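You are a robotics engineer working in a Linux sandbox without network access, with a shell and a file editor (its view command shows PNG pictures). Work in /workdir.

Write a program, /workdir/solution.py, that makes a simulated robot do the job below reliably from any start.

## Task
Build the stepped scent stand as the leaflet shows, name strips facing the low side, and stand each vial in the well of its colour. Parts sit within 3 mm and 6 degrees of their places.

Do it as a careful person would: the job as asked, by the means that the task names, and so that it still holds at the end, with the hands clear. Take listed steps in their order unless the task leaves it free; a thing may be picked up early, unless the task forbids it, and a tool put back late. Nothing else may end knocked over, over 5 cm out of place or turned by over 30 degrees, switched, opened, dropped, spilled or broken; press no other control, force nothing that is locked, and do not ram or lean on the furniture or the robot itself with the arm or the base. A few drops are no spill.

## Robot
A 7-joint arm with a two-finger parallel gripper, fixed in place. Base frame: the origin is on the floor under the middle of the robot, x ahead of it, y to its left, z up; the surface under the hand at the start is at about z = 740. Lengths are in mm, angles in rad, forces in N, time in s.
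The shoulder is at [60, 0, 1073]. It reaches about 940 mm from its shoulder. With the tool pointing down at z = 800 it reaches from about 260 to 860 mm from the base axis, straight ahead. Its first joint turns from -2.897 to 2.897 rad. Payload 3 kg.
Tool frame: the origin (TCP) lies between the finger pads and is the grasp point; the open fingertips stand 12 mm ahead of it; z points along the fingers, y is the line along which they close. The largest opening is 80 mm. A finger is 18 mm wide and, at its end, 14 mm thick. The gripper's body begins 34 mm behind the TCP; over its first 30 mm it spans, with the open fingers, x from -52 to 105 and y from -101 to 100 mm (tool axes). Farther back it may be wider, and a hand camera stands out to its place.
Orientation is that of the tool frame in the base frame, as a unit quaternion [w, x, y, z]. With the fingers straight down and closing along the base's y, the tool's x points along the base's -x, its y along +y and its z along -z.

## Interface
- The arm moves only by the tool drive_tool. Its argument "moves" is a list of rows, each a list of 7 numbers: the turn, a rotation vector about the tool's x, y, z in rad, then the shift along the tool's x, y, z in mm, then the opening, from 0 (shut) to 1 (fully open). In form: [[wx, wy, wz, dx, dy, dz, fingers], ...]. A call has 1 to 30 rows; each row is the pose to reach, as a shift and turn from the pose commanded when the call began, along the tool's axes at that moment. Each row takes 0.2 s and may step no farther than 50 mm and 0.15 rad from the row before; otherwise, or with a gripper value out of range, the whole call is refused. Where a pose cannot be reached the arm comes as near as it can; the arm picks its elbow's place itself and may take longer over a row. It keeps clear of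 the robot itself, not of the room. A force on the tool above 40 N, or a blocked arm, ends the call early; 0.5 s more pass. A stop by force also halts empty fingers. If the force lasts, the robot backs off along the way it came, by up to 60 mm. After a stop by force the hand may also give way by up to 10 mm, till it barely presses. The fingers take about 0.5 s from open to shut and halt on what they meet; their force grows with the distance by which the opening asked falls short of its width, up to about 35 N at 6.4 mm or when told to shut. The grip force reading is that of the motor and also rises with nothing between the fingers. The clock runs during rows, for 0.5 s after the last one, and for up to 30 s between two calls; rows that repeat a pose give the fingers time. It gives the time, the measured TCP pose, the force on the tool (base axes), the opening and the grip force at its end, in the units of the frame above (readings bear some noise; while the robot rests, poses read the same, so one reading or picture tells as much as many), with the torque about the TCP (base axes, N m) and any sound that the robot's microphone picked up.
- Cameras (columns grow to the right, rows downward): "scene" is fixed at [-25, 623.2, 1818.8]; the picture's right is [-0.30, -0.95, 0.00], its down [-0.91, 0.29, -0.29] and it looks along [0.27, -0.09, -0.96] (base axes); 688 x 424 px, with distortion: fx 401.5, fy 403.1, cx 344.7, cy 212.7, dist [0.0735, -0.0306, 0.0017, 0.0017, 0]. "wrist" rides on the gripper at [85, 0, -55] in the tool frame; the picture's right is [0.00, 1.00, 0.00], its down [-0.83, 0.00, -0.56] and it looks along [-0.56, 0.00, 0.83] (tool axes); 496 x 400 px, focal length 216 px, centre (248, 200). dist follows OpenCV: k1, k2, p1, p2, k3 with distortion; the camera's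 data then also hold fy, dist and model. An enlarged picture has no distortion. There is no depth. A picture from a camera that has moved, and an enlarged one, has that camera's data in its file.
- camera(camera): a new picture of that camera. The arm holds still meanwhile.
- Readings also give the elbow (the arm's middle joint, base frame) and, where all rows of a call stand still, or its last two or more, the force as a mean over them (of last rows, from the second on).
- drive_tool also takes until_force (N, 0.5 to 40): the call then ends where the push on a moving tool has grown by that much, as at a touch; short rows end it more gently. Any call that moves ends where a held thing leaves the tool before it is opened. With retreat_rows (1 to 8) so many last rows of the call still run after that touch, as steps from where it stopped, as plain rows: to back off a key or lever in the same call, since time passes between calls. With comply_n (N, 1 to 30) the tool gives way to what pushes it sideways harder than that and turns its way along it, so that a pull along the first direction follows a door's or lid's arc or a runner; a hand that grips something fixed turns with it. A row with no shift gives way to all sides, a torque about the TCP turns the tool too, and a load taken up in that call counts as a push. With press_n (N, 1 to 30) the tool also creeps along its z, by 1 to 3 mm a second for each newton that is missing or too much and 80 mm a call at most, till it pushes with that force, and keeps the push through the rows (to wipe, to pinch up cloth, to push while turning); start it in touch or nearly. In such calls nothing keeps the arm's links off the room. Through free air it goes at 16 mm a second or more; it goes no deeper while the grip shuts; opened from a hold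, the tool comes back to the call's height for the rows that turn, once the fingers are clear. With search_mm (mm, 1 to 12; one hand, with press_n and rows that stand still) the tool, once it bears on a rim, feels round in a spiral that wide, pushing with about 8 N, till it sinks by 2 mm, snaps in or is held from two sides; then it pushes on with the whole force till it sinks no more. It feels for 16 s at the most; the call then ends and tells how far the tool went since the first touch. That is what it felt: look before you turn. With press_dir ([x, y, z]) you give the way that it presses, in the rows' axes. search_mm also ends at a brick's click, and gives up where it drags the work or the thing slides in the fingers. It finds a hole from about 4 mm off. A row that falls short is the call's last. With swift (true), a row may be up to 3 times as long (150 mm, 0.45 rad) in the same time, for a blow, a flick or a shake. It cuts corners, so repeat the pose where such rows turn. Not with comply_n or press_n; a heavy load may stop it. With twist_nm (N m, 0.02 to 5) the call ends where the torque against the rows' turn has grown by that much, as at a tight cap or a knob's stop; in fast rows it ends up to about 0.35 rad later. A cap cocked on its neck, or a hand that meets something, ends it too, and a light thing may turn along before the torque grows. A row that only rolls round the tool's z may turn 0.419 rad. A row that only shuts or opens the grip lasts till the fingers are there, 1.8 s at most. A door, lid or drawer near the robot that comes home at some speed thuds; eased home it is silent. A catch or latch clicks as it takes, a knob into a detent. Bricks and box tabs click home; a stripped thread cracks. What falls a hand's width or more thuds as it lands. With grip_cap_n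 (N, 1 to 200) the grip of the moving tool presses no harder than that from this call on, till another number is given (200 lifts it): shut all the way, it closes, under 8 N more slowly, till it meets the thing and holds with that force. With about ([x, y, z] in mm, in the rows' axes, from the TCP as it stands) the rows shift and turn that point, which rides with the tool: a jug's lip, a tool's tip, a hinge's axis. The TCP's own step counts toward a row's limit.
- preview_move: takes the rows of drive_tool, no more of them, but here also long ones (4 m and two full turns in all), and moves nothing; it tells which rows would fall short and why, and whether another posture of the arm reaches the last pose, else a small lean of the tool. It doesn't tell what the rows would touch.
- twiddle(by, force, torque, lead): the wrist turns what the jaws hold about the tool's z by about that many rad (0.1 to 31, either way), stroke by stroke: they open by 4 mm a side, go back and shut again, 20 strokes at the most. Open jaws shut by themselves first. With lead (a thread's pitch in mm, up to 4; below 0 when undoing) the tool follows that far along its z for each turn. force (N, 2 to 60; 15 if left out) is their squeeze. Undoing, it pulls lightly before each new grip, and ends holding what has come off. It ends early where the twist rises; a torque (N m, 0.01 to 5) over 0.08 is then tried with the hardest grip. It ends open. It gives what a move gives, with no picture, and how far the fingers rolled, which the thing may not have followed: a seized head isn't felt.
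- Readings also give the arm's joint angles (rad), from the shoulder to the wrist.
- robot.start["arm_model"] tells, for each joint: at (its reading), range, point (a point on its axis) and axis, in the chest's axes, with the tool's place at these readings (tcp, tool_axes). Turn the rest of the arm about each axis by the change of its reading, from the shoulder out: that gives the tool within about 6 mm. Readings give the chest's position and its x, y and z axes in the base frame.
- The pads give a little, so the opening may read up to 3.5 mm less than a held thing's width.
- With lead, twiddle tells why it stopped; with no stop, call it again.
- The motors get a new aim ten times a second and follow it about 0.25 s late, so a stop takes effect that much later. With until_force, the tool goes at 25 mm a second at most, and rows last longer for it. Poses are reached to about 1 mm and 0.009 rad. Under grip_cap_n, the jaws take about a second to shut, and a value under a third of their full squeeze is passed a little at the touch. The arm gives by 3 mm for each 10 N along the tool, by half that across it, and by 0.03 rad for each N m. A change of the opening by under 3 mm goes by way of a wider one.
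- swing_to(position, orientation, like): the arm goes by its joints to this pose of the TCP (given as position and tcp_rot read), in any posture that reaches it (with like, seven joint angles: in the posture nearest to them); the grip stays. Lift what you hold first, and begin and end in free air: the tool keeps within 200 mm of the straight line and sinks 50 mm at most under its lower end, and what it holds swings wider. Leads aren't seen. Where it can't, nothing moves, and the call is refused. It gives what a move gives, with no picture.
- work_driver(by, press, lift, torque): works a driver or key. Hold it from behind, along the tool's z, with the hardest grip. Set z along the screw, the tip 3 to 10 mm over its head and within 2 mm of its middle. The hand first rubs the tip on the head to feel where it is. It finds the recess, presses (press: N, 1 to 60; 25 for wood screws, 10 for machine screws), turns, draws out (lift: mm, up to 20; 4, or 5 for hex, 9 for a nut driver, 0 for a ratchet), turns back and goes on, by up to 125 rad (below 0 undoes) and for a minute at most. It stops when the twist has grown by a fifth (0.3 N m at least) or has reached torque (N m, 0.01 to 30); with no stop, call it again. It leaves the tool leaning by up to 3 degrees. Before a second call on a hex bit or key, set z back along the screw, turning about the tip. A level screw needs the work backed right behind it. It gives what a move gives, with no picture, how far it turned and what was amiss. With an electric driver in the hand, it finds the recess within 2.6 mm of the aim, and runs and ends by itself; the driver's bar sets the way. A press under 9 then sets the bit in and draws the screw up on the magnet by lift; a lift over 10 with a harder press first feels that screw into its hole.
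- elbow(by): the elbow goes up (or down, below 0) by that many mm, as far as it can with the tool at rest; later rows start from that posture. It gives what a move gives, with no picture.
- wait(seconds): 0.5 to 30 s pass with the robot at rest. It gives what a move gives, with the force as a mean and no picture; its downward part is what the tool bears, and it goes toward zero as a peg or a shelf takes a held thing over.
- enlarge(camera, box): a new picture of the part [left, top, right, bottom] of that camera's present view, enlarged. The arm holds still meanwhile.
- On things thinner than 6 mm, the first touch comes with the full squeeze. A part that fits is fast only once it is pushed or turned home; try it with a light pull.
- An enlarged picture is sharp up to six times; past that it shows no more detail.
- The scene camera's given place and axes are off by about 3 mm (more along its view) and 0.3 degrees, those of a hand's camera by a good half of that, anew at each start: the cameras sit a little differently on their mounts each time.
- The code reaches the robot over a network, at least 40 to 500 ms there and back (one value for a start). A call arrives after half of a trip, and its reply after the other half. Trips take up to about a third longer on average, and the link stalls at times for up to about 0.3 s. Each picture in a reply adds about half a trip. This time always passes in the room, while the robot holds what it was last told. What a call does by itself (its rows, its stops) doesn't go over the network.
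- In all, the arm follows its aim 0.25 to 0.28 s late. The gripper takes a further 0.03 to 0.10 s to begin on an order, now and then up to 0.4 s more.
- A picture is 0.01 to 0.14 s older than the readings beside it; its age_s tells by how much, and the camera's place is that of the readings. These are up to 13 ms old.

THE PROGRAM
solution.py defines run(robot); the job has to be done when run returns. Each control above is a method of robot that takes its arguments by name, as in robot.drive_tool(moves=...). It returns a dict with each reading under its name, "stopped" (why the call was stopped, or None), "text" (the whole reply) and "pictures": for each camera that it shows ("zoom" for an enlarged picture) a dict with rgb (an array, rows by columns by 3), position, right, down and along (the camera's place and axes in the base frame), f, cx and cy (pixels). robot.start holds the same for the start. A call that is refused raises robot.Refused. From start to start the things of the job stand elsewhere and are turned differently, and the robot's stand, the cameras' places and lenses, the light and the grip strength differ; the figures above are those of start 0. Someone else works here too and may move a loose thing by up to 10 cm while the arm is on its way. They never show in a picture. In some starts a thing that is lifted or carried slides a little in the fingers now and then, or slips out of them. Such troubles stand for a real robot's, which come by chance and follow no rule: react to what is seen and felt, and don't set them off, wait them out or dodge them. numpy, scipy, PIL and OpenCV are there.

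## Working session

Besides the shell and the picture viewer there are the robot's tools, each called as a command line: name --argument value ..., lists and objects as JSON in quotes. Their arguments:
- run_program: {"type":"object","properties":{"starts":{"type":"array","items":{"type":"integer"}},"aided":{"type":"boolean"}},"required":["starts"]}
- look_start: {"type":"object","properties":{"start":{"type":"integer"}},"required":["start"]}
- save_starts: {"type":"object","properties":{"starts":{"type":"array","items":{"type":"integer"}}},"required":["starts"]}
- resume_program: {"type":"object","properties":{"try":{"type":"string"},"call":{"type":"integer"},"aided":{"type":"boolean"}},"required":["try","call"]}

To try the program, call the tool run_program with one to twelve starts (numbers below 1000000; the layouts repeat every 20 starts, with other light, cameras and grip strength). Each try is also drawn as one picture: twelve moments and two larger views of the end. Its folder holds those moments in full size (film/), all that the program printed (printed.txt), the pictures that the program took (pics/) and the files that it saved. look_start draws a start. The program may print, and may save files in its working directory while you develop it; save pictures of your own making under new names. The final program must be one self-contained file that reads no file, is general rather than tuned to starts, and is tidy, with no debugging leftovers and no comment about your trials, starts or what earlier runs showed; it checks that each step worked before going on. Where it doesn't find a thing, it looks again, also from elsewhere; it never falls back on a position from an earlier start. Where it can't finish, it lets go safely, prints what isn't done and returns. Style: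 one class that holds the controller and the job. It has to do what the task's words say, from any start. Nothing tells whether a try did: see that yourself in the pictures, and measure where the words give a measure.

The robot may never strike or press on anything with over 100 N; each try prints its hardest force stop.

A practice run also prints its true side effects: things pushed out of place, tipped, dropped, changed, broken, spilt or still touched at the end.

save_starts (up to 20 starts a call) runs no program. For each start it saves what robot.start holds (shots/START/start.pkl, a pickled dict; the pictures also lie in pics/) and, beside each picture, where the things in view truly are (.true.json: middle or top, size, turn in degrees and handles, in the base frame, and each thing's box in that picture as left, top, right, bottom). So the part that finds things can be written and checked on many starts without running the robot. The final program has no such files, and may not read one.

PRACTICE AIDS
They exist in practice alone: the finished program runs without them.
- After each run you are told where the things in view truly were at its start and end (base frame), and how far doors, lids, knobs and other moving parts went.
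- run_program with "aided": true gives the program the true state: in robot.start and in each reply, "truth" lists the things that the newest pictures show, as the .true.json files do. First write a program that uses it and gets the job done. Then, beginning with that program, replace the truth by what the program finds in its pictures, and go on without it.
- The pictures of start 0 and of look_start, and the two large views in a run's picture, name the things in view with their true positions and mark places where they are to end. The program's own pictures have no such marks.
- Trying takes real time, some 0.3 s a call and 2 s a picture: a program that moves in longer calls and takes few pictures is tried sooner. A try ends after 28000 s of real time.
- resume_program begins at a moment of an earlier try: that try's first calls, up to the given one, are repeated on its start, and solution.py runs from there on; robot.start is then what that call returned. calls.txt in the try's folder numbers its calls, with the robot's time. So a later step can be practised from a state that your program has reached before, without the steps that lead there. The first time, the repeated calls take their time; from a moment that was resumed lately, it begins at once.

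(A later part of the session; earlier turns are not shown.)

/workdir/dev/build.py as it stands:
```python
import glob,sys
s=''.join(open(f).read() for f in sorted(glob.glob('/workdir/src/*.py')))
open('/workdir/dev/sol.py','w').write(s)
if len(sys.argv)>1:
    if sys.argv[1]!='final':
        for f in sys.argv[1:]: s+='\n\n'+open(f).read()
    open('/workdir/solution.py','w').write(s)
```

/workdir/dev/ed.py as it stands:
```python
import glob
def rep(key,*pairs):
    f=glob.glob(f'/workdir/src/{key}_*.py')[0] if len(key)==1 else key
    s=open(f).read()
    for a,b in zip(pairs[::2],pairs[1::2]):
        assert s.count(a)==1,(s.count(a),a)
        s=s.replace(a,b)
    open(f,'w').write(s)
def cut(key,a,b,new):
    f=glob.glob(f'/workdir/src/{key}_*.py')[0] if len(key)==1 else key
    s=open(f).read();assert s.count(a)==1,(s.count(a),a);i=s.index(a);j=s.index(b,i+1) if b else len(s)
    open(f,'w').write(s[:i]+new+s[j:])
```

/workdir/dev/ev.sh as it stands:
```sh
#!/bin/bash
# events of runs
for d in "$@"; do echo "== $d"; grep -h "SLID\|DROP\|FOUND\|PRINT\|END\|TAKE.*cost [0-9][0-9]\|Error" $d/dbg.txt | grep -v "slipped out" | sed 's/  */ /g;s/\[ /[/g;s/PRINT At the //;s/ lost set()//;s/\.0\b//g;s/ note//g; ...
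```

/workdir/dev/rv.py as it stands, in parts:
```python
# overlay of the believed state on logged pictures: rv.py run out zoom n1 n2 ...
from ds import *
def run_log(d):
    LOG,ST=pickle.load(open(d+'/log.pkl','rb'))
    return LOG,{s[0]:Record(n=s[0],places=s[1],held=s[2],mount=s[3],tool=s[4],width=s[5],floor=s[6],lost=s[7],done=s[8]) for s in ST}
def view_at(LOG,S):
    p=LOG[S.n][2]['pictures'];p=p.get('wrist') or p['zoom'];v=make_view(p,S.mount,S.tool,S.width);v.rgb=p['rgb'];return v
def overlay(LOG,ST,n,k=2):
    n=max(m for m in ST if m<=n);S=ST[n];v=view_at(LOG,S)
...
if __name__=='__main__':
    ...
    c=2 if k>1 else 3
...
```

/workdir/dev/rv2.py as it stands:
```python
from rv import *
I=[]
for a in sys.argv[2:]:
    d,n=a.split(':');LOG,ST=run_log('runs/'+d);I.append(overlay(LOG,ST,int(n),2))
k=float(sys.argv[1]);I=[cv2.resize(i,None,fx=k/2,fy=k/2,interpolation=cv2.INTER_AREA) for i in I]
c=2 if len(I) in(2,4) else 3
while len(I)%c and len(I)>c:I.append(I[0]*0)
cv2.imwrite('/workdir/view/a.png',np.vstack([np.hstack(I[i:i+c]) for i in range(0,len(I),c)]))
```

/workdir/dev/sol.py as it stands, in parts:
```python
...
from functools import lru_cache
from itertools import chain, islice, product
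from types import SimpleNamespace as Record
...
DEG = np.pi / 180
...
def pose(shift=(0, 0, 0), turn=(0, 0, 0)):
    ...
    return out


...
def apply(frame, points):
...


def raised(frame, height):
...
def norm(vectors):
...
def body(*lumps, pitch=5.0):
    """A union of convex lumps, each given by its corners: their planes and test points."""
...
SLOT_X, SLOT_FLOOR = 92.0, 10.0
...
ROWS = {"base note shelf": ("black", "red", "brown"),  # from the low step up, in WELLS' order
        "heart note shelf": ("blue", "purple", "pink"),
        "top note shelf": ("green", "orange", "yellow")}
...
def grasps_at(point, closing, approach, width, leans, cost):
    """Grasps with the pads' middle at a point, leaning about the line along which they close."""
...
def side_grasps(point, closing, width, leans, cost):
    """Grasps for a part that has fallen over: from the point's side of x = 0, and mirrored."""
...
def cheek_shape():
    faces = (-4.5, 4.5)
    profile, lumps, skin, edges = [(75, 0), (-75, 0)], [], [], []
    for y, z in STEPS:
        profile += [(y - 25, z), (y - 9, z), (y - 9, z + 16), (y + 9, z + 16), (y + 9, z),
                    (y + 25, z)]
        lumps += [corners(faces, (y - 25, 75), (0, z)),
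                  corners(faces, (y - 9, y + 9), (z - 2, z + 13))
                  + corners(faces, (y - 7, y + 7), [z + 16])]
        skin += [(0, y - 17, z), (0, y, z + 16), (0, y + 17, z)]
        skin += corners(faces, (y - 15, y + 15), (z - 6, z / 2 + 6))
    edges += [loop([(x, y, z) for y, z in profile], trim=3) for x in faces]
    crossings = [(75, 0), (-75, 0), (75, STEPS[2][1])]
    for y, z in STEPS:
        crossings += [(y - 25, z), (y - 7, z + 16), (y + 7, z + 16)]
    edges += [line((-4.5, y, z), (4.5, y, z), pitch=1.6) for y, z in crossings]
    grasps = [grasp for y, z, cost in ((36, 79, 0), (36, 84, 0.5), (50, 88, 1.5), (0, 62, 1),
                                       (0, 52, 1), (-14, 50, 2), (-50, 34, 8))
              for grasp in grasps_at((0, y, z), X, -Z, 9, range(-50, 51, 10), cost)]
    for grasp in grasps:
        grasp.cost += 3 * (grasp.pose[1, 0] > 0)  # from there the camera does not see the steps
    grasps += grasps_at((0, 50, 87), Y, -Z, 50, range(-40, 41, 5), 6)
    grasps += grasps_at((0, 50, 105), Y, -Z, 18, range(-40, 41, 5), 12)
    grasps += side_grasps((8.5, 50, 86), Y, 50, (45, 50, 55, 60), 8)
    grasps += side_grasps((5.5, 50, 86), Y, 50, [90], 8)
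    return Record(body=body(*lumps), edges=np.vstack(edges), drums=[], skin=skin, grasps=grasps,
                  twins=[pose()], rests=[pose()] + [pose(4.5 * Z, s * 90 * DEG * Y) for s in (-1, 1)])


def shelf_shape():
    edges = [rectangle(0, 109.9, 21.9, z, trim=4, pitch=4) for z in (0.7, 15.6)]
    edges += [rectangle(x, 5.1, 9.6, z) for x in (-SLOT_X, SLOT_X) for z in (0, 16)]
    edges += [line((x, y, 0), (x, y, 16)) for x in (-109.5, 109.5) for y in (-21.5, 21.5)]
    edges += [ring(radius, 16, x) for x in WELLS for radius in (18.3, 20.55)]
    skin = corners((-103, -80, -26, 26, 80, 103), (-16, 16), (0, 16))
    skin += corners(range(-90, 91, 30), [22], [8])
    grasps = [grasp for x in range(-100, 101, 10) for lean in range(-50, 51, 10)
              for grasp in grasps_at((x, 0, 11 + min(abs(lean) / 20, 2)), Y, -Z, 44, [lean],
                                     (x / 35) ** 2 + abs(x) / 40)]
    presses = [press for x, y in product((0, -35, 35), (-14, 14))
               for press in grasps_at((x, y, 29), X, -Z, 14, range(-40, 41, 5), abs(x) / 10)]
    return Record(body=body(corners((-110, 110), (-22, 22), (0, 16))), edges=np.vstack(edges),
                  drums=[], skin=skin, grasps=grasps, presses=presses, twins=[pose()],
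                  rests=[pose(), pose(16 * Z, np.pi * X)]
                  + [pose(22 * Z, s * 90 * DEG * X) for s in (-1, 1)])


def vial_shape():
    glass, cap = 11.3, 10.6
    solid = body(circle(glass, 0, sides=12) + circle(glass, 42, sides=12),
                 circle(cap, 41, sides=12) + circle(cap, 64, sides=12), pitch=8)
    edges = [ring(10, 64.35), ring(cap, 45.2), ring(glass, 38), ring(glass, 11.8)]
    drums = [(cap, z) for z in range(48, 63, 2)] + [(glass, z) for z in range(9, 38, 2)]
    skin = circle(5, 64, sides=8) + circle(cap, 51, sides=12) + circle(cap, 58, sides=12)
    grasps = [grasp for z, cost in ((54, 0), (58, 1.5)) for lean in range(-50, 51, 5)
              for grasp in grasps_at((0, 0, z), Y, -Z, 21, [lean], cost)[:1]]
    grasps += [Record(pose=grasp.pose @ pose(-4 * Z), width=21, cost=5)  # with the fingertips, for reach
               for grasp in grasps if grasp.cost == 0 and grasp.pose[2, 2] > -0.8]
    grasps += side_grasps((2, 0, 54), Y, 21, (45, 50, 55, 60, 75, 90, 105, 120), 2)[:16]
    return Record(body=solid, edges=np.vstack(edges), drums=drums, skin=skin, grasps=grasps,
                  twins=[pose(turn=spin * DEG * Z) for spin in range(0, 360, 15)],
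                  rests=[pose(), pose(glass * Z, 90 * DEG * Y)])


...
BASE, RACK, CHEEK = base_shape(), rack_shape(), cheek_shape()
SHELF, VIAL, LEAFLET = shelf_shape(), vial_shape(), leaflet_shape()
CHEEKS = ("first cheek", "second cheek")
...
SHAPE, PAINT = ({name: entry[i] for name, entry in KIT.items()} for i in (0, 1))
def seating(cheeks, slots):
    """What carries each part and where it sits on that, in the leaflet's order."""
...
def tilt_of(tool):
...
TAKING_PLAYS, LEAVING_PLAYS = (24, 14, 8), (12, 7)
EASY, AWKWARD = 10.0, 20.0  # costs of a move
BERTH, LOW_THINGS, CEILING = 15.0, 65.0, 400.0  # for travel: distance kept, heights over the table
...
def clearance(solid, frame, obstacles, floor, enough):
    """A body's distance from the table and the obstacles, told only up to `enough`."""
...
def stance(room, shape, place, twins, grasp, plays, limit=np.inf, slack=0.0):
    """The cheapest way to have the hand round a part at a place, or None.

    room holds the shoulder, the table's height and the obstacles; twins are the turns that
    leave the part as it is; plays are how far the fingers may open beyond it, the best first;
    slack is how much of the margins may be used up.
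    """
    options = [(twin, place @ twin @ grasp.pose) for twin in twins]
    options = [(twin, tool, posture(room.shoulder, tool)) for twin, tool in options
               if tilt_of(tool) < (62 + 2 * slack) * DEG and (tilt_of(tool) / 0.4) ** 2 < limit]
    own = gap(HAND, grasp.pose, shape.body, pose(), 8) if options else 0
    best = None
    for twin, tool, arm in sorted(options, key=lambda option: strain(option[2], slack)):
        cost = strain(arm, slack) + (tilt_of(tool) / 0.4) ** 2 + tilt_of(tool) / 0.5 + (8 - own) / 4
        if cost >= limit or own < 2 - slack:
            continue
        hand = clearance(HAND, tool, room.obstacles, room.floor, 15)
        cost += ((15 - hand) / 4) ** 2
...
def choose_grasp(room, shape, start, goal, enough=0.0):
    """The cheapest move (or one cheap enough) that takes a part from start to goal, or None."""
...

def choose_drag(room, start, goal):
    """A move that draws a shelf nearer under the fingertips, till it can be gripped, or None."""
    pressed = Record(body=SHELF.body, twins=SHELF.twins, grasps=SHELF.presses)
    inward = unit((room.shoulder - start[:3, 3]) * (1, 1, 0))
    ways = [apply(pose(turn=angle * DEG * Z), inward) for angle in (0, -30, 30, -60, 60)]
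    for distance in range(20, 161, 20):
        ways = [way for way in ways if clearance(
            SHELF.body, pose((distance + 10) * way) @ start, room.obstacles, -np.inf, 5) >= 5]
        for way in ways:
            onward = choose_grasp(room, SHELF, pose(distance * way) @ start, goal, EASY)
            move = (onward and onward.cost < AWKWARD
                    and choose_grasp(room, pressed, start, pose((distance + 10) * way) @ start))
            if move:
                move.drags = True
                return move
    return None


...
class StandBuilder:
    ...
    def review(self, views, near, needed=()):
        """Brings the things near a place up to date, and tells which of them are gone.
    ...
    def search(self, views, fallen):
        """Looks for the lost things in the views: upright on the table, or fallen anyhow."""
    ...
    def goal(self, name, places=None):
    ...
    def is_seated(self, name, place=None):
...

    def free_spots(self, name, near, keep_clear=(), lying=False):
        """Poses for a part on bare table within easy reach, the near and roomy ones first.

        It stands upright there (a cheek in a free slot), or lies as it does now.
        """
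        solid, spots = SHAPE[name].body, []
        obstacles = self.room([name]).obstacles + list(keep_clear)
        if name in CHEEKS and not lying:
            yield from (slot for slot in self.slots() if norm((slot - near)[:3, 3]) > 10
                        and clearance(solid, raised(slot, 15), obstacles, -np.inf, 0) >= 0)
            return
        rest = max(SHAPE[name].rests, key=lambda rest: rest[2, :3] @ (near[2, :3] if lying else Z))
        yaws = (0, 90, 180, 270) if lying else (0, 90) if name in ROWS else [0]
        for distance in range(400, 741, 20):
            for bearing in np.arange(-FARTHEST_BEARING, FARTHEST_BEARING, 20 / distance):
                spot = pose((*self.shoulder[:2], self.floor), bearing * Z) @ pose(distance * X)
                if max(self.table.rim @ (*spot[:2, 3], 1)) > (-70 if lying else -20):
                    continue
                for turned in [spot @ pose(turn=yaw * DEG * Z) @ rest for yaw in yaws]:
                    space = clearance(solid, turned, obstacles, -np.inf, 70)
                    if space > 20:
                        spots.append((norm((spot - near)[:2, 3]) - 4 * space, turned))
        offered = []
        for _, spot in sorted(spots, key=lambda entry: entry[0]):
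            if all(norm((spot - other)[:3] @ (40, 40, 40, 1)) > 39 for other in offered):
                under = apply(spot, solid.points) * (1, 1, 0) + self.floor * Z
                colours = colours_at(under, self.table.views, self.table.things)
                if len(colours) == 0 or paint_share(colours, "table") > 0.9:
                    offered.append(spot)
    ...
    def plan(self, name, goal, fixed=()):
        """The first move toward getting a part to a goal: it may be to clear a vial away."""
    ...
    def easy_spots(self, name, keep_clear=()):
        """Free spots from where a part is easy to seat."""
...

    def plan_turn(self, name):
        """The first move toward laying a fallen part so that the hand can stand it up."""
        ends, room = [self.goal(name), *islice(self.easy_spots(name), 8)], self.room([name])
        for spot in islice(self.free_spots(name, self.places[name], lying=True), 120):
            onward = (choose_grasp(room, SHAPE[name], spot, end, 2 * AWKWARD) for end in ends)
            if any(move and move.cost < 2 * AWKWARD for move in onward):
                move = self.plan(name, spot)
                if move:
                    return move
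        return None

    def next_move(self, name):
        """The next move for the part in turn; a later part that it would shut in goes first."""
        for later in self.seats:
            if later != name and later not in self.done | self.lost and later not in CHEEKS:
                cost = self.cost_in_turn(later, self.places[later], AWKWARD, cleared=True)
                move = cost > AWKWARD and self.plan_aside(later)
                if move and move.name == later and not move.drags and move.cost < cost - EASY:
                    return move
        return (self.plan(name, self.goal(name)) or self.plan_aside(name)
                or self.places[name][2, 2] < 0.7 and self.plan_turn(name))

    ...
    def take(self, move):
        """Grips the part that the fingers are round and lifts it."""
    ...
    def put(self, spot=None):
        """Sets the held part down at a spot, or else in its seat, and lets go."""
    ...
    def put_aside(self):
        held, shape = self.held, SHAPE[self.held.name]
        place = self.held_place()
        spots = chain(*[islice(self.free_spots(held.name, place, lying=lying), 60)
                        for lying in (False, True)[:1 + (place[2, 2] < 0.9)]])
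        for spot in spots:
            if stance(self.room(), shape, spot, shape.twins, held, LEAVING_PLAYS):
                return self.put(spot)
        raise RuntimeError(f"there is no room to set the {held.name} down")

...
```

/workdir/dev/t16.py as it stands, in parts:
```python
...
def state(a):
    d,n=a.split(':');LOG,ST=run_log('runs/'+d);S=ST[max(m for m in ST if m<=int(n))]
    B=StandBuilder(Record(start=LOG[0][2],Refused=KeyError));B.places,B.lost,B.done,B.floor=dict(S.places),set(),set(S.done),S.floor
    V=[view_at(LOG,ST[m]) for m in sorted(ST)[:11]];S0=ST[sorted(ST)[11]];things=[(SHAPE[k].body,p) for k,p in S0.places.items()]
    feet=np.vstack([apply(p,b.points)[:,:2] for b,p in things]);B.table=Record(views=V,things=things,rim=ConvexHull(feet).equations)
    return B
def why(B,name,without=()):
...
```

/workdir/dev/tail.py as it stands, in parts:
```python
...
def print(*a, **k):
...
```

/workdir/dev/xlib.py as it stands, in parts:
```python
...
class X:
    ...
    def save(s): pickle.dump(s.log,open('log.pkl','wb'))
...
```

run_program --starts '[67,70,73,20]' --aided true

```text
start 67: the program ran to its end; ended at 252 s after 106 calls; force stops 0; side effects: none; picture: runs/020_start67/film.png
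truly, at the start (base frame, mm): slotted base middle [474.0, 317.0, 751.0], turned 36.0 degrees; stepped cheek middle [759.0, 247.0, 799.0], turned -36.0 degrees; stepped cheek middle [811.0, 209.0, 799.0], turned -36.0 degrees; base note shelf middle [351.0, 537.0, 748.0], turned 45.0 degrees; brown scent vial middle [683.0, 114.0, 772.0], turned -68.0 degrees; red scent vial middle [747.0, 80.0, 772.0], turned -35.0 degrees; black scent vial middle [590.0, 26.0, 772.0], turned 59.0 degrees; heart note shelf middle [272.0, 617.0, 748.0], turned -156.0 degrees; pink scent vial middle [664.0, 299.0, 772.0], turned 171.0 degrees; purple scent vial middle [551.0, 481.0, 772.0], turned 109.0 degrees; blue scent vial middle [709.0, 4.0, 772.0], turned 127.0 degrees; top note shelf middle [401.0, 458.0, 748.0], turned 43.0 degrees; yellow scent vial middle [587.0, 216.0, 772.0], turned 103.0 degrees; orange scent vial middle [898.0, 181.0, 772.0], turned 105.0 degrees; green scent vial middle [655.0, 442.0, 772.0], turned -60.0 degrees
truly, at the end (base frame, mm): slotted base middle [474.0, 317.0, 751.0], turned 36.0 degrees; stepped cheek middle [759.0, 247.0, 799.0], turned -36.0 degrees; stepped cheek middle [661.0, 116.0, 761.0], turned 26.0 degrees; base note shelf middle [351.0, 537.0, 748.0], turned 45.0 degrees; brown scent vial middle [683.0, 114.0, 772.0], turned -68.0 degrees; red scent vial middle [747.0, 80.0, 772.0], turned -35.0 degrees; black scent vial middle [590.0, 26.0, 772.0], turned 59.0 degrees; heart note shelf middle [272.0, 617.0, 748.0], turned -156.0 degrees; pink scent vial middle [664.0, 299.0, 772.0], turned 171.0 degrees; purple scent vial middle [551.0, 481.0, 772.0], turned 109.0 degrees; blue scent vial middle [709.0, 4.0, 772.0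], turned 127.0 degrees; yellow scent vial middle [587.0, 216.0, 772.0], turned 103.0 degrees; orange scent vial middle [898.0, 181.0, 772.0], turned 105.0 degrees; green scent vial middle [655.0, 442.0, 772.0], turned -60.0 degrees; cheek rack middle [785.0, 228.0, 749.0], turned -36.0 degrees; leaflet middle [764.0, 555.0, 873.0], turned -48.0 degrees

start 70: the program ran to its end; ended at 592 s after 312 calls; force stops 0; side effects: none; picture: runs/020_start70/film.png
truly, at the start (base frame, mm): slotted base middle [324.0, 427.0, 751.0], turned 120.0 degrees; stepped cheek middle [590.0, 416.0, 799.0], turned -43.0 degrees; stepped cheek middle [637.0, 372.0, 799.0], turned -43.0 degrees; base note shelf middle [212.0, 690.0, 748.0], turned 48.0 degrees; brown scent vial middle [588.0, 163.0, 772.0], turned 34.0 degrees; red scent vial middle [542.0, 617.0, 772.0], turned 144.0 degrees; black scent vial middle [423.0, 267.0, 772.0], turned 172.0 degrees; heart note shelf middle [205.0, 830.0, 748.0], turned -138.0 degrees; pink scent vial middle [462.0, 609.0, 772.0], turned -43.0 degrees; purple scent vial middle [521.0, 442.0, 772.0], turned -36.0 degrees; blue scent vial middle [553.0, 203.0, 772.0], turned 107.0 degrees; top note shelf middle [251.0, 619.0, 748.0], turned 48.0 degrees; yellow scent vial middle [711.0, 352.0, 772.0], turned -95.0 degrees; orange scent vial middle [425.0, 201.0, 772.0], turned 156.0 degrees; green scent vial middle [507.0, 332.0, 772.0], turned 115.0 degrees
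truly, at the end (base frame, mm): slotted base middle [325.0, 427.0, 751.0], turned 120.0 degrees; stepped cheek middle [467.0, 337.0, 795.0], turned -153.0 degrees; stepped cheek middle [279.0, 507.0, 805.0], turned 120.0 degrees; base note shelf middle [212.0, 690.0, 748.0], turned 48.0 degrees; brown scent vial middle [588.0, 163.0, 772.0], turned 34.0 degrees; red scent vial middle [352.0, 637.0, 772.0], turned 167.0 degrees; black scent vial middle [423.0, 267.0, 772.0], turned 172.0 degrees; heart note shelf middle [205.0, 830.0, 748.0], turned -138.0 degrees; pink scent vial middle [401.0, 658.0, 772.0], turned -40.0 degrees; purple scent vial middle [489.0, 393.0, 772.0], turned -25.0 degrees; blue scent vial middle [553.0, 203.0, 772.0], turned 107.0 degrees; top note shelf middle [251.0, 619.0, 748.0], turned 48.0 degrees; yellow scent vial middle [711.0, 352.0, 772.0], turned -95.0 degrees; orange scent vial middle [425.0, 201.0, 772.0], turned 156.0 degrees; green scent vial middle [507.0, 332.0, 772.0], turned 112.0 degrees; cheek rack middle [613.0, 394.0, 749.0], turned -43.0 degrees

start 73: the program ran to its end; ended at 579 s after 300 calls; force stops 0; side effects: none; picture: runs/020_start73/film.png
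truly, at the start (base frame, mm): slotted base middle [655.0, 245.0, 751.0], turned -97.0 degrees; stepped cheek middle [734.0, 34.0, 799.0], turned -83.0 degrees; stepped cheek middle [742.0, -29.0, 799.0], turned -83.0 degrees; base note shelf middle [650.0, 510.0, 748.0], turned 9.0 degrees; brown scent vial middle [635.0, -95.0, 772.0], turned -118.0 degrees; red scent vial middle [614.0, 32.0, 772.0], turned -166.0 degrees; black scent vial middle [480.0, 258.0, 772.0], turned 164.0 degrees; heart note shelf middle [620.0, 603.0, 748.0], turned -2.0 degrees; pink scent vial middle [517.0, 315.0, 772.0], turned 83.0 degrees; purple scent vial middle [482.0, 117.0, 772.0], turned 155.0 degrees; blue scent vial middle [549.0, 1.0, 772.0], turned 6.0 degrees; top note shelf middle [604.0, 415.0, 748.0], turned 0.0 degrees; yellow scent vial middle [830.0, 120.0, 772.0], turned 0.0 degrees; orange scent vial middle [571.0, -84.0, 772.0], turned 46.0 degrees; green scent vial middle [495.0, 24.0, 772.0], turned 65.0 degrees; cheek rack middle [738.0, 2.0, 749.0], turned -83.0 degrees
truly, at the end (base frame, mm): slotted base middle [655.0, 245.0, 751.0], turned -97.0 degrees; stepped cheek middle [643.0, 154.0, 805.0], turned -97.0 degrees; stepped cheek middle [665.0, 337.0, 805.0], turned -97.0 degrees; base note shelf middle [605.0, 252.0, 784.0], turned -97.0 degrees; brown scent vial middle [635.0, -95.0, 772.0], turned -118.0 degrees; red scent vial middle [614.0, 32.0, 772.0], turned -166.0 degrees; black scent vial middle [480.0, 257.0, 772.0], turned 163.0 degrees; heart note shelf middle [654.0, 246.0, 818.0], turned -97.0 degrees; pink scent vial middle [451.0, 278.0, 751.0], turned -73.0 degrees; top note shelf middle [704.0, 240.0, 852.0], turned -97.0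 degrees; yellow scent vial middle [830.0, 120.0, 772.0], turned 0.0 degrees; orange scent vial middle [571.0, -84.0, 772.0], turned 46.0 degrees; leaflet middle [951.0, 369.0, 873.0], turned -92.0 degrees; cheek rack middle [738.0, 2.0, 749.0], turned -83.0 degrees

start 20: the program ran to its end; ended at 216 s after 73 calls; force stops 0; side effects: none; picture: runs/020_start20/film.png
truly, at the start (base frame, mm): slotted base middle [425.0, 536.0, 751.0], turned 52.0 degrees; stepped cheek middle [571.0, 470.0, 799.0], turned -49.0 degrees; stepped cheek middle [613.0, 422.0, 799.0], turned -49.0 degrees; base note shelf middle [175.0, 742.0, 748.0], turned 59.0 degrees; brown scent vial middle [533.0, 245.0, 772.0], turned -130.0 degrees; red scent vial middle [421.0, 316.0, 772.0], turned 63.0 degrees; black scent vial middle [243.0, 492.0, 772.0], turned -18.0 degrees; heart note shelf middle [45.0, 799.0, 748.0], turned -111.0 degrees; pink scent vial middle [635.0, 349.0, 772.0], turned 64.0 degrees; purple scent vial middle [491.0, 267.0, 772.0], turned -28.0 degrees; blue scent vial middle [561.0, 280.0, 772.0], turned 102.0 degrees; top note shelf middle [309.0, 662.0, 748.0], turned 38.0 degrees; yellow scent vial middle [723.0, 375.0, 772.0], turned -34.0 degrees; orange scent vial middle [368.0, 362.0, 772.0], turned -95.0 degrees; green scent vial middle [625.0, 282.0, 772.0], turned -109.0 degrees; cheek rack middle [592.0, 446.0, 749.0], turned -49.0 degrees
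truly, at the end (base frame, mm): slotted base middle [425.0, 536.0, 751.0], turned 52.0 degrees; stepped cheek middle [571.0, 470.0, 799.0], turned -49.0 degrees; stepped cheek middle [494.0, 334.0, 756.0], turned 91.0 degrees; base note shelf middle [175.0, 742.0, 748.0], turned 59.0 degrees; brown scent vial middle [533.0, 245.0, 772.0], turned -130.0 degrees; red scent vial middle [419.0, 286.0, 751.0], turned -2.0 degrees; black scent vial middle [243.0, 492.0, 772.0], turned -18.0 degrees; heart note shelf middle [45.0, 799.0, 748.0], turned -111.0 degrees; pink scent vial middle [635.0, 349.0, 772.0], turned 64.0 degrees; purple scent vial middle [492.0, 266.0, 772.0], turned -29.0 degrees; blue scent vial middle [561.0, 280.0, 772.0], turned 102.0 degrees; top note shelf middle [309.0, 662.0, 748.0], turned 38.0 degrees; yellow scent vial middle [723.0, 375.0, 772.0], turned -34.0 degrees; orange scent vial middle [368.0, 362.0, 772.0], turned -95.0 degrees; green scent vial middle [625.0, 282.0, 772.0], turned -109.0 degrees; cheek rack middle [592.0, 446.0, 749.0], turned -49.0 degrees
truly, parts that move: gift box right front ear turns from 90 (shut) to 0 (open) degrees: 0 at the start, 0 to 0 on the way, 0 at the end
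```

```bash
cd /workdir; dev/ev.sh runs/020_*; python3 -c "
from PIL import Image
import glob
o=Image.new('RGB',(2000,400))
for i,d in enumerate(sorted(glob.glob('runs/020_*'))):
    im=Image.open(d+'/film.png');o.paste(im.crop((710,600,1210,1000)),(500*i,0))
o.save('view/a.png')"
```

```text
== runs/020_start20
36 DROP first cheek [412.1 404. 850.5]
43 FOUND ['first cheek' [440 330 755] [-0.99 0.15 0.01]] 16s
43 first cheek: the first cheek cannot be got at.
49 FOUND ['first cheek' [440 330 756] [-0.99 0.15 0.01]] 10s
73 PRINT Not done: first cheek second cheek base shelf heart shelf top shelf
73 END real 270 cpu 139
== runs/020_start67
40 DROP second cheek [570.7 327.7 899.1]
47 FOUND ['second cheek' [648 143 807] [0 0.56 -0.83]] 9s
47 second cheek: the second cheek cannot be got at.
53 FOUND ['second cheek' [648 144 807] [0 0.57 -0.82]] 10s
59 FOUND ['second cheek' [648 144 806] [0.01 0.57 -0.82]] 10s
65 FOUND ['second cheek' [648 144 806] [0 0.57 -0.82]] 10s
100 FOUND [] lost {'second cheek'} 35s
100 second cheek: not found: second cheek.
106 FOUND ['second cheek' [648 144 806] [0 0.56 -0.83]] 10s
106 PRINT Not done: second cheek first cheek base shelf heart shelf top shelf
106 END real 269 cpu 125
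== runs/020_start70
42 DROP second cheek [424.9 323.2 850.8]
49 FOUND ['second cheek' [632 489 763] [-0.98 0.03 -0.19]] 10s
90 SLID 0.76 102 [1.3 0.1 11. ] [0.1 0.8 -0. ]
147 TAKE second cheek cost 29.1 [-11.1 50. 87.5] tilt 42 60 open 74
190 SLID 0.66 146 [-1.5 0.8 3. ] [0. 2.4 0.1]
201 SLID 0.78 132 [1.3 -0.1 -2.3] [-0.3 -2.6 -0.1]
222 DROP first cheek [485.4 366.6 849.3]
230 FOUND ['first cheek' [492 384 812] [0.92 -0.22 -0.32]] 9s
230 first cheek: the first cheek cannot be got at.
236 FOUND ['first cheek' [492 383 813] [0.92 -0.21 -0.34]] 9s
268 FOUND [] lost {'first cheek'} 33s
268 first cheek: not found: first cheek.
274 FOUND ['first cheek' [492 384 813] [0.92 -0.22 -0.33]] 9s
306 FOUND ['first cheek' [492 383 812] [0.92 -0.21 -0.33]] 30s
312 FOUND ['first cheek' [492 383 813] [0.92 -0.22 -0.33]] 7s
312 PRINT Not done: first cheek base shelf heart shelf top shelf
312 END real 505 cpu 166
== runs/020_start73
37 DROP first cheek [575.3 -23.8 849.5]
44 FOUND ['first cheek' [614 -27 751] [-0 0.16 0.99]] 11s
108 DROP base shelf [567.6 333.9 864.5]
119 FOUND ['base shelf' [545 346 760] [0.05 0.03 1]] 10s
167 FOUND ['heart shelf' [620 604 740] [0 -0 1]] 9s
181 DROP heart shelf [536.8 511.5 898.1]
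191 FOUND ['heart shelf' [565 535 740] [0 -0 1]] 8s
207 SLID 0.81 240 [0. -0.1 5.2] [0. -0.1 -0. ]
229 DROP top shelf [675. 307.8 903. ]
267 FOUND ['top shelf' [511 349 740] [-0 0 1]] 22s
300 PRINT The stand is built and filled.
300 END real 457 cpu 118
```

```bash
cd /workdir; python3 dev/rv2.py 1 020_start20:{47,49} 020_start67:53 020_start70:236
```

```text
(no output)
```

View /workdir/view/a.png

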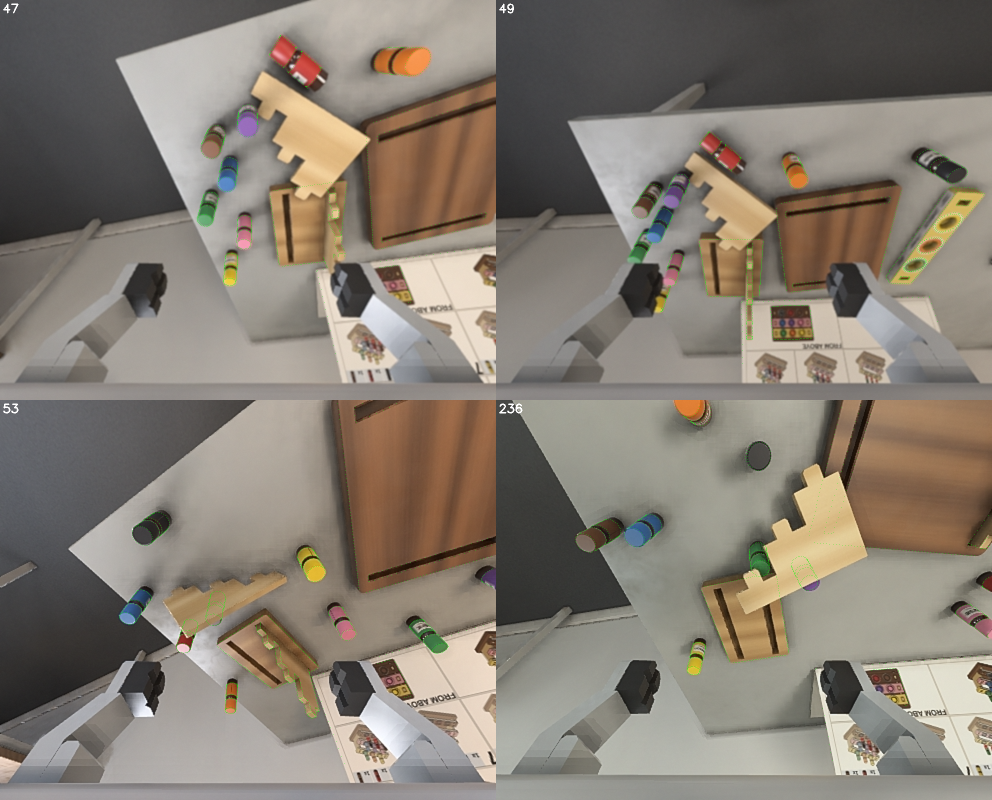

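```bash
cd /workdir/dev; export OMP_NUM_THREADS=1; cat > /tmp/e3.py <<'E'
from ed import *
rep('b','''    grasps += side_grasps((5.5, 50, 86), Y, 50, [90], 8)
    return Record(body=body(*lumps), edges=np.vstack(edges), drums=[], skin=skin, grasps=grasps,
                  twins=[pose()], rests=[pose()] + [pose(4.5 * Z, s * 90 * DEG * Y) for s in (-1, 1)])
''','''    for y, z, closing, width in ((50, 86, Y, 50), (-21, 30, Z, 60), (-50, 21, Z, 42)):
        grasps += side_grasps((5.5, y, z), closing, width, (70, 90, 110), 8)
    for y, z, approach in ((-20, 9, Z), (20, 12, Z), (55, 12, Z), (63, 25, -Y), (63, 60, -Y)):
        grasps += grasps_at((0, y, z), X, approach, 9, range(-60, 61, 15), 8)
    return Record(body=body(*lumps), edges=np.vstack(edges), drums=[], skin=skin, grasps=grasps,
                  twins=[pose()], perches=[pose(75 * Z, -90 * DEG * X)],
                  rests=[pose()] + [pose(4.5 * Z, s * 90 * DEG * Y) for s in (-1, 1)])
''','''    presses = [press''','''    for x in (-60, 0, 60):  # for a shelf that lies on its face or side
        grasps += grasps_at((x, 0, 3), Y, Z, 44, range(-50, 51, 10), 5)
        for side in (-1, 1):
            grasps += grasps_at((x, 13 * side, 8), Z, -side * Y, 16, range(-50, 51, 10), 5)
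    presses = [press''','''                  rests=[pose(), pose(16 * Z, np.pi * X)]
''','''                  perches=[pose(110 * Z, s * 90 * DEG * Y) for s in (-1, 1)],
                  rests=[pose(), pose(16 * Z, np.pi * X)]
''','''                  rests=[pose(), pose(glass''','''                  perches=[], rests=[pose(), pose(glass''')
rep('e','''def choose_drag(''','''def rests_from(shape, place):
    """The ways to rest that one grasp can turn a part into, the nearest first."""
    def offers(frame, grasp):
        return any(tilt_of(frame @ twin @ grasp.pose) < STEEPEST for twin in shape.twins)

    grasps = [grasp for grasp in shape.grasps if offers(place, grasp)]
    rests = [rest for rest in shape.rests + shape.perches if any(offers(rest, g) for g in grasps)]
    return sorted(rests, key=lambda rest: -rest[2, :3] @ place[2, :3])


def choose_drag(''','(62 + 2 * slack) * DEG','STEEPEST + 2 * slack * DEG','''EASY, AWKWARD =''','''STEEPEST = 62 * DEG  # lean of the tool
EASY, AWKWARD =''')
rep('f','''keep_clear=(), lying=False):''','''keep_clear=(), rest=None):''',
'''It stands upright there (a cheek in a free slot), or lies as it does now.''','''Unless a way to rest is given, it stands upright there, a cheek in a free slot.''',
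'if name in CHEEKS and not lying:','if name in CHEEKS and rest is None:',
'''        rest = max(SHAPE[name].rests, key=lambda rest: rest[2, :3] @ (near[2, :3] if lying else Z))
        yaws = (0, 90, 180, 270) if lying else (0, 90) if name in ROWS else [0]
''','''        yaws, border = (0, 90, 180, 270), 70
        if rest is None:
            rest, yaws, border = pose(), (0, 90) if name in ROWS else [0], 20
''','> (-70 if lying else -20):','> -border:')
cut('f','    def plan_turn','    def next_move','''    def plan_turn(self, name):
        """The first move toward setting a fallen part down so that the hand can right it."""
        shape, start, room = SHAPE[name], self.places[name], self.room([name])
        ends = [self.goal(name), *islice(self.easy_spots(name), 8)]
        for rest in rests_from(shape, start):
            for spot in islice(self.free_spots(name, start, rest=rest), 120):
                onward = (choose_grasp(room, shape, spot, end, 2 * AWKWARD) for end in ends)
                if any(move and move.cost < 2 * AWKWARD for move in onward):
                    move = self.plan(name, spot)
                    if move:
                        return move
        return None

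''')
rep('f','[2, 2] < 0.7 and','[2, 2] < 0.99 and','''        spots = chain(*[islice(self.free_spots(held.name, place, lying=lying), 60)
                        for lying in (False, True)[:1 + (place[2, 2] < 0.9)]])
        for spot in spots:
            if stance(self.room(), shape, spot, shape.twins, held, LEAVING_PLAYS):
                return self.put(spot)
''','''        for rest in [None] + (rests_from(shape, place) if place[2, 2] < 0.9 else []):
            for spot in islice(self.free_spots(held.name, place, rest=rest), 60):
                if stance(self.room(), shape, spot, shape.twins, held, LEAVING_PLAYS):
                    return self.put(spot)
''')
rep('a','chain, islice','islice')
E
PYTHONPATH=. python3 /tmp/e3.py; cd ..; python3 dev/build.py; cat > dev/t18.py <<'E'
# find + dry-run recovery: t18.py RUN:n[:flip|side]
from t16 import *
for a in sys.argv[1:]:
    d,n,*how=a.split(':');B=state(d+':'+n);LOG,ST=run_log('runs/'+d);ns=[m for m in sorted(ST) if m<=int(n)][-3:]
    if how:
        name='base note shelf';B.places[name]=B.places[name]@SHELF.rests[int(how[0])]
        for c in CHEEKS:B.places[c]=B.goal(c);B.done.add(c)
    else:
        B.lost=set(ST[ns[-1]].lost);name=[k for k in B.seats if k in B.lost][0];V=[view_at(LOG,ST[m]) for m in ns];B.review(V,B.places[name]);B.search(V,True)
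        if B.done and not B.is_seated([*B.done][0]):B.seats=seating(CHEEKS[::-1],(-SLOT_X,SLOT_X))
    o=[];t=time.time()
    for k in range(6):
        m=B.next_move(name)
        if not m:o.append('XXX');break
        o.append('%s:%.0f/%d/%d>%s'%(m.name[:3],m.cost,tilt_of(m.take.tool)/DEG,tilt_of(m.put.tool)/DEG,m.goal[2,:3].round().astype(int)));B.places[m.name]=m.goal
        if B.is_seated(name):break
    print(a,B.lost or '',*o,'%.0fs'%(time.time()-t),flush=True)
E
timeout 550 python3 dev/t18.py 020_start20:43 020_start67:47 020_start70:230 > /tmp/o1 & timeout 550 python3 dev/t18.py 018_start67:30:1 018_start70:30:2 018_start73:30:1 > /tmp/o2; wait; cat /tmp/o1 /tmp/o2
```

```text
020_start20:43  XXX 8s
020_start67:47  XXX 1s
020_start70:230  XXX 6s
018_start67:30:1  XXX 40sTraceback (most recent call last):
  File "/workdir/dev/t18.py", line 6, in <module>
    name='base note shelf';B.places[name]=B.places[name]@SHELF.rests[int(how[0])]
                                          ~~~~~~~~^^^^^^
KeyError: 'base note shelf'
```

```bash
cd /workdir; export OMP_NUM_THREADS=1; cat > dev/t19.py <<'E'
from t16 import *
for a in sys.argv[1:]:
    d,n,*how=a.split(':');B=state(d+':'+n);LOG,ST=run_log('runs/'+d);ns=[m for m in sorted(ST) if m<=int(n)][-3:]
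    if how:
        name='base note shelf';B.places[name]=B.places[name]@SHELF.rests[int(how[0])]
        for c in CHEEKS:B.places[c]=B.goal(c);B.done.add(c)
    else:
        B.lost=set(ST[ns[-1]].lost);name=[k for k in B.seats if k in B.lost][0];V=[view_at(LOG,ST[m]) for m in ns];B.review(V,B.places[name]);B.search(V,True)
    sh,st,rm=SHAPE[name],B.places[name],B.room([name])
    T=[(g,stance(rm,sh,st,sh.twins,g,TAKING_PLAYS)) for g in sh.grasps]
    print(a,'takes',[(g.pose[:3,3].round().astype(int).tolist(),round(t.cost)) for g,t in T if t][:6])
    if not any(t for g,t in T):why(B,name);continue
    ends=[B.goal(name),*islice(B.easy_spots(name),8)]
    for r in rests_from(sh,st):
        S=list(islice(B.free_spots(name,st,rest=r),120))[::3]
        on=[min([m.cost for m in (choose_grasp(rm,sh,s,e) for e in ends[:3]) if m],default=999) for s in S]
        to=[getattr(choose_grasp(rm,sh,st,s),'cost',999) for s in S]
        print(r[2,:3].round(),len(S),len(ends),sorted(zip(map(round,on),map(round,to)))[:6],min(to,default=0))
E
python3 dev/t19.py 020_start20:43 020_start67:47 >/tmp/o1 & python3 dev/t19.py  020_start70:230 018_start67:30:1; wait; cat /tmp/o1
```

```text
020_start70:230 takes [([8, -21, 29], 9), ([8, -21, 29], 8), ([8, -50, 20], 2), ([8, -50, 20], 2)]
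[1. 0. 0.] 3 7 [(999, 27), (999, 999), (999, 999)] 26.843866179744396
[0. 0. 1.] 6 7 [(1, 999), (1, 999), (1, 999), (1, 999), (1, 999), (1, 999)] 999
018_start67:30:1 takes [([-60, 0, 0], 0), ([-59, 0, 0], 1), ([-59, 0, 0], 2), ([-58, 0, 0], 3), ([-59, 0, 0], 2), ([-59, 0, 0], 1)]
[ 0.  0. -1.] 1 3 [(999, 5)] 5.175246893190072
[-1.  0.  0.] 13 3 [(999, 999), (999, 999), (999, 999), (999, 999), (999, 999), (999, 999)] 999
[1. 0. 0.] 14 3 [(14, 999), (14, 999), (14, 999), (999, 19), (999, 31), (999, 999)] 18.754973061994413
020_start20:43 takes []
6.4 h 6.4 sp 326 tilt 22 bend -12 tw 32 roll -29 wr 15 tips -10.6
0.6 h 0.6 sp 212 tilt 8 bend 22 tw 18 roll 20 wr 15 tips -4.5
0.6 h 0.6 sp 212 tilt 8 bend 22 tw 18 roll -160 wr 15 tips -4.5
-1.5 h -1.5 sp 326 tilt 22 bend -12 tw 32 roll -209 wr 15 tips -10.6
-2.2 h -2.2 sp 287 tilt 8 bend 13 tw 29 roll -83 wr 15 tips -7.6
-3.1 h -3.1 sp 255 tilt 22 bend -4 tw 10 roll 45 wr 15 tips -4.2
-3.1 h -3.1 sp 255 tilt 22 bend -4 tw 10 roll -135 wr 15 tips -4.2
020_start67:47 takes [([0, -19, 6], 4), ([0, -18, 6], 2), ([0, 58, 10], 3), ([0, 57, 10], 1), ([0, 56, 9], 0), ([0, 56, 9], 2)]
```

```bash
cd /workdir/dev; export OMP_NUM_THREADS=1; cat > /tmp/e3.py <<'E'
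from ed import *
rep('b','range(-60, 61, 15)','range(-60, 61, 10)','pose(75 * Z, -90 * DEG * X)','pose(90 * Z, -100 * DEG * X)')
rep('f','''        yaws, border = (0, 90, 180, 270), 70
        if rest is None:
            rest, yaws, border = pose(), (0, 90) if name in ROWS else [0], 20
''','''        yaws, border = range(0, 360, 45), 70 if SHAPE[name] is VIAL else 10
        if rest is None:
            rest, yaws, border = pose(), (0, 90) if name in ROWS else [0], 20
''','if space > 20:','if space > 15:')
E
PYTHONPATH=. python3 /tmp/e3.py; cd ..; python3 dev/build.py; 
timeout 550 python3 dev/t18.py 020_start20:43 020_start67:47 020_start70:230 > /tmp/o1 & timeout 550 python3 dev/t18.py 018_start67:30:1 018_start70:26:2 018_start73:26:1 > /tmp/o2; wait; cat /tmp/o1 /tmp/o2
```

```text
020_start20:43  XXX 16s
020_start67:47  yel:0/0/0>[0 0 1] pin:1/5/4>[0 0 1] sec:34/54/60>[ 0 -1  0] sec:17/60/40>[0 0 1] 18s
020_start70:230  XXX 10s
018_start67:30:1  XXX 64sTraceback (most recent call last):
  File "/workdir/dev/t18.py", line 6, in <module>
    name='base note shelf';B.places[name]=B.places[name]@SHELF.rests[int(how[0])]
                                          ~~~~~~~~^^^^^^
KeyError: 'base note shelf'
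```

```bash
cd /workdir; export OMP_NUM_THREADS=1; cat >> dev/t19.py <<'E'
        G=[g for g in sh.grasps if tilt_of(r@g.pose)<STEEPEST and tilt_of(g.pose)<STEEPEST]
        c=lambda p:round(min([s.cost for s in (stance(rm,sh,p,sh.twins,g,LEAVING_PLAYS) for g in G) if s],default=999))
        print('   ends',[c(e) for e in ends],'spots',[(round(norm(s[:2,3]-B.shoulder[:2])),c(s)) for s in S][:14])
E
python3 dev/t19.py 020_start70:230 >/tmp/o1 & python3 dev/t19.py 018_start67:30:1; wait; cat /tmp/o1; python3 - <<'E'
import sys;sys.path.insert(0,'dev')
from t16 import *
B=state('020_start70:230');rm=Record(shoulder=B.shoulder,floor=740,obstacles=[])
for sh,r in ((CHEEK,CHEEK.rests[1]),(SHELF,SHELF.perches[0])):
  G=[g for g in sh.grasps if tilt_of(r@g.pose)<STEEPEST and tilt_of(g.pose)<STEEPEST]
  for d in (400,500,600,700):print(d,[round(min([s.cost for s in (stance(rm,sh,pose((60+d,0,740),y*DEG*Z)@r,sh.twins,g,LEAVING_PLAYS) for g in G) if s],default=999)) for y in range(0,360,45)])
E
```

```text
018_start67:30:1 takes [([-60, 0, 0], 0), ([-59, 0, 0], 1), ([-59, 0, 0], 2), ([-58, 0, 0], 3), ([-59, 0, 0], 2), ([-59, 0, 0], 1)]
[ 0.  0. -1.] 5 3 [(999, 5), (999, 5), (999, 5), (999, 5), (999, 5)] 5.097766508018529
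   ends [999, 999, 999] spots [(560, 999), (620, 999), (600, 999), (660, 999), (740, 999)]
[-1.  0.  0.] 21 3 [(999, 999), (999, 999), (999, 999), (999, 999), (999, 999), (999, 999)] 999
   ends [999, 999, 5] spots [(560, 7), (520, 7), (520, 5), (580, 5), (560, 7), (640, 5), (500, 7), (740, 999), (720, 5), (600, 5), (740, 999), (740, 999), (740, 6), (740, 999)]
[1. 0. 0.] 21 3 [(14, 999), (14, 999), (14, 999), (14, 999), (14, 999), (15, 999)] 17.476146534639327
   ends [3, 3, 3] spots [(560, 7), (620, 5), (560, 7), (600, 5), (520, 7), (680, 5), (740, 999), (620, 5), (560, 7), (500, 7), (700, 999), (740, 5), (720, 999), (680, 5)]
020_start70:230 takes [([8, -21, 29], 9), ([8, -21, 29], 8), ([8, -50, 20], 2), ([8, -50, 20], 2)]
[1. 0. 0.] 4 7 [(999, 12), (999, 999), (999, 999), (999, 999)] 11.799484674252085
   ends [3, 3, 4, 3, 3, 4, 4] spots [(660, 999), (700, 999), (720, 999), (700, 999)]
[0. 0. 1.] 14 7 [(1, 999), (1, 999), (1, 999), (1, 999), (1, 999), (1, 999)] 999
   ends [0, 0, 0, 0, 0, 0, 0] spots [(700, 0), (680, 0), (660, 0), (700, 0), (700, 0), (680, 0), (560, 0), (500, 0), (600, 0), (440, 0), (580, 0), (740, 0), (720, 0), (680, 0)]
400 [999, 999, 4, 3, 3, 3, 4, 7]
500 [999, 999, 4, 3, 3, 3, 4, 6]
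600 [999, 7, 4, 3, 999, 5, 4, 5]
700 [999, 6, 4, 999, 999, 999, 4, 5]
400 [999, 7, 5, 5, 4, 5, 5, 7]
500 [999, 7, 5, 5, 4, 5, 5, 7]
600 [999, 7, 5, 5, 4, 5, 5, 7]
700 [999, 6, 5, 999, 999, 999, 5, 6]
```

```bash
cd /workdir/dev; export OMP_NUM_THREADS=1; cat > /tmp/e3.py <<'E'
from ed import *
rep('b','side_grasps((5.5, y, z)','side_grasps((6.2, y, z)')
rep('f','''        for distance in range(400, 741, 20):
''','''        for yaw in yaws if name in CHEEKS else ():  # a cheek may also lie on the base
            spot = self.places["base"] @ pose(22 * Z, yaw * DEG * Z) @ rest
            spot[:2, 3] -= (apply(spot, solid.centre) - self.places["base"][:3, 3])[:2]
            if clearance(solid, raised(spot, 10), obstacles, -np.inf, 8) >= 8:
                yield spot
        for distance in range(400, 741, 20):
''')
E
PYTHONPATH=. python3 /tmp/e3.py; cd ..; python3 dev/build.py; 
timeout 550 python3 dev/t18.py 020_start20:43 020_start67:47 020_start70:230 > /tmp/o1 & timeout 550 python3 dev/t18.py 018_start70:24:2 018_start73:24:1 018_start65:24:1  018_start66:24:3> /tmp/o2; wait; cat /tmp/o1 /tmp/o2; grep -h SURVEY runs/018_*/dbg.txt | cut -c1-100
```

```text
020_start20:43  XXX 61s
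020_start67:47  yel:0/0/0>[0 0 1] sec:30/54/60>[ 0 -1  0] sec:17/59/40>[0 0 1] 4s
020_start70:230  XXX 13s
26 SURVEY lost set() mount [0.9 0.5 2.4] [-0.1  0.3  0. ] floor 739.52
23 SURVEY lost set() mount [-0.3 -1.4  1.2] [-0.1  0.  -0. ] floor 739.94
25 SURVEY lost set() mount [-1.3  1.3  1.7] [-0.1  0.   0. ] floor 739.86
23 SURVEY lost set() mount [ 0.6 -0.1  0.4] [-0.1  0.   0. ] floor 739.96
29 SURVEY lost set() mount [ 2.3 -0.4 -2.6] [-0.1 -0.1 -0. ] floor 739.68
23 SURVEY lost set() mount [-0.2  0.3 -2.6] [ 0.1 -0.1  0.2] floor 739.68
23 SURVEY lost set() mount [-2.1  0.2 -6.3] [-0.1 -0.1 -0.1] floor 739.77
32 SURVEY lost set() mount [-1.9 -0.  -2. ] [ 0.   0.1 -0.1] floor 739.82Traceback (most recent call last):
  File "/workdir/dev/t18.py", line 6, in <module>
    name='base note shelf';B.places[name]=B.places[name]@SHELF.rests[int(how[0])]
                                          ~~~~~~~~^^^^^^
KeyError: 'base note shelf'
```

```bash
cd /workdir; export OMP_NUM_THREADS=1; sed -i 's/S=ST\[max(m for m in ST if m<=int(n))\]/S=ST[max(m for m in ST if m<=int(n)) if int(n) else sorted(ST)[11]]/' dev/t16.py; sed -i 's/\[::3\]/[:8]/' dev/t19.py; python3 dev/t19.py 020_start70:230 > /tmp/o1 & timeout 550 python3 dev/t18.py 018_start70:0:2 018_start73:0:1 018_start65:0:1  018_start66:0:3> /tmp/o2; wait; cat /tmp/o1 /tmp/o2
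```

```text
020_start70:230 takes [([9, -21, 29], 9), ([9, -21, 29], 8), ([9, -50, 20], 2), ([9, -50, 20], 1)]
[1. 0. 0.] 8 7 [(28, 999), (32, 999), (999, 13), (999, 26), (999, 999), (999, 999)] 13.04918697861715
   ends [3, 3, 4, 3, 3, 4, 4] spots [(532, 13), (456, 10), (451, 999), (480, 999), (553, 999), (660, 999), (700, 999), (700, 999)]
[0. 0. 1.] 8 7 [(1, 999), (1, 999), (1, 999), (1, 999), (1, 999), (1, 999)] 999
   ends [0, 0, 0, 0, 0, 0, 0] spots [(503, 0), (503, 0), (503, 0), (503, 0), (503, 0), (503, 0), (503, 0), (503, 0)]
018_start70:0:2  bas:26/39/50>[-1  0  0] bas:17/59/30>[0 0 1] 32s
018_start73:0:1  XXX 43s
018_start65:0:1  XXX 92s
018_start66:0:3  bas:19/29/60>[-1  0  0] bas:16/59/29>[0 0 1] 17s
```

```bash
cd /workdir/dev; export OMP_NUM_THREADS=1; cat > /tmp/e3.py <<'E'
from ed import *
cut('f','    def plan_turn','    def next_move','''    def plan_turn(self, name):
        """The first move toward setting a fallen part down so that the hand can right it.

        Failing that, it is set down in another way, to go on from there.
        """
        def leads_on(spot):
            moves = (choose_grasp(room, shape, spot, end, 2 * AWKWARD) for end in ends)
            return any(move and move.cost < 2 * AWKWARD for move in moves)

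        def differs(spot):
            return norm((spot - start)[2, :3]) > 0.05 and spot[2, 2] > start[2, 2] - 0.3

        shape, start, room = SHAPE[name], self.places[name], self.room([name])
        ends = [self.goal(name), *islice(self.easy_spots(name), 8)]
        moves = (self.plan(name, spot) for suits in (leads_on, differs)
                 for rest in rests_from(shape, start)
                 for spot in islice(self.free_spots(name, start, rest=rest), 120) if suits(spot))
        return next(filter(None, moves), None)

''')
E
PYTHONPATH=. python3 /tmp/e3.py; cd ..; python3 dev/build.py; sed -i 's/range(6)/range(8)/' dev/t18.py
timeout 550 python3 dev/t18.py 020_start20:43 020_start67:47 020_start70:230 > /tmp/o1 & timeout 550 python3 dev/t18.py  018_start73:0:1 018_start65:0:1 > /tmp/o2; wait; cat /tmp/o1 /tmp/o2; python3 dev/build.py dev/tail.py
```

```text
020_start20:43  XXX 143s
020_start67:47  yel:0/0/0>[0 0 1] sec:30/54/60>[ 0 -1  0] sec:17/59/40>[0 0 1] 4s
020_start70:230  fir:13/12/19>[1 0 0] fir:30/0/0>[1 0 0] fir:32/29/60>[0 0 1] 15s
018_start73:0:1  bas:23/30/60>[-1  0  0] bas:20/40/40>[-1  0  0] bas:20/59/30>[0 0 1] 115s
018_start65:0:1  bas:19/29/60>[-1  0  0] bas:13/40/40>[-1  0  0] bas:20/59/29>[0 0 1] 127s
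```

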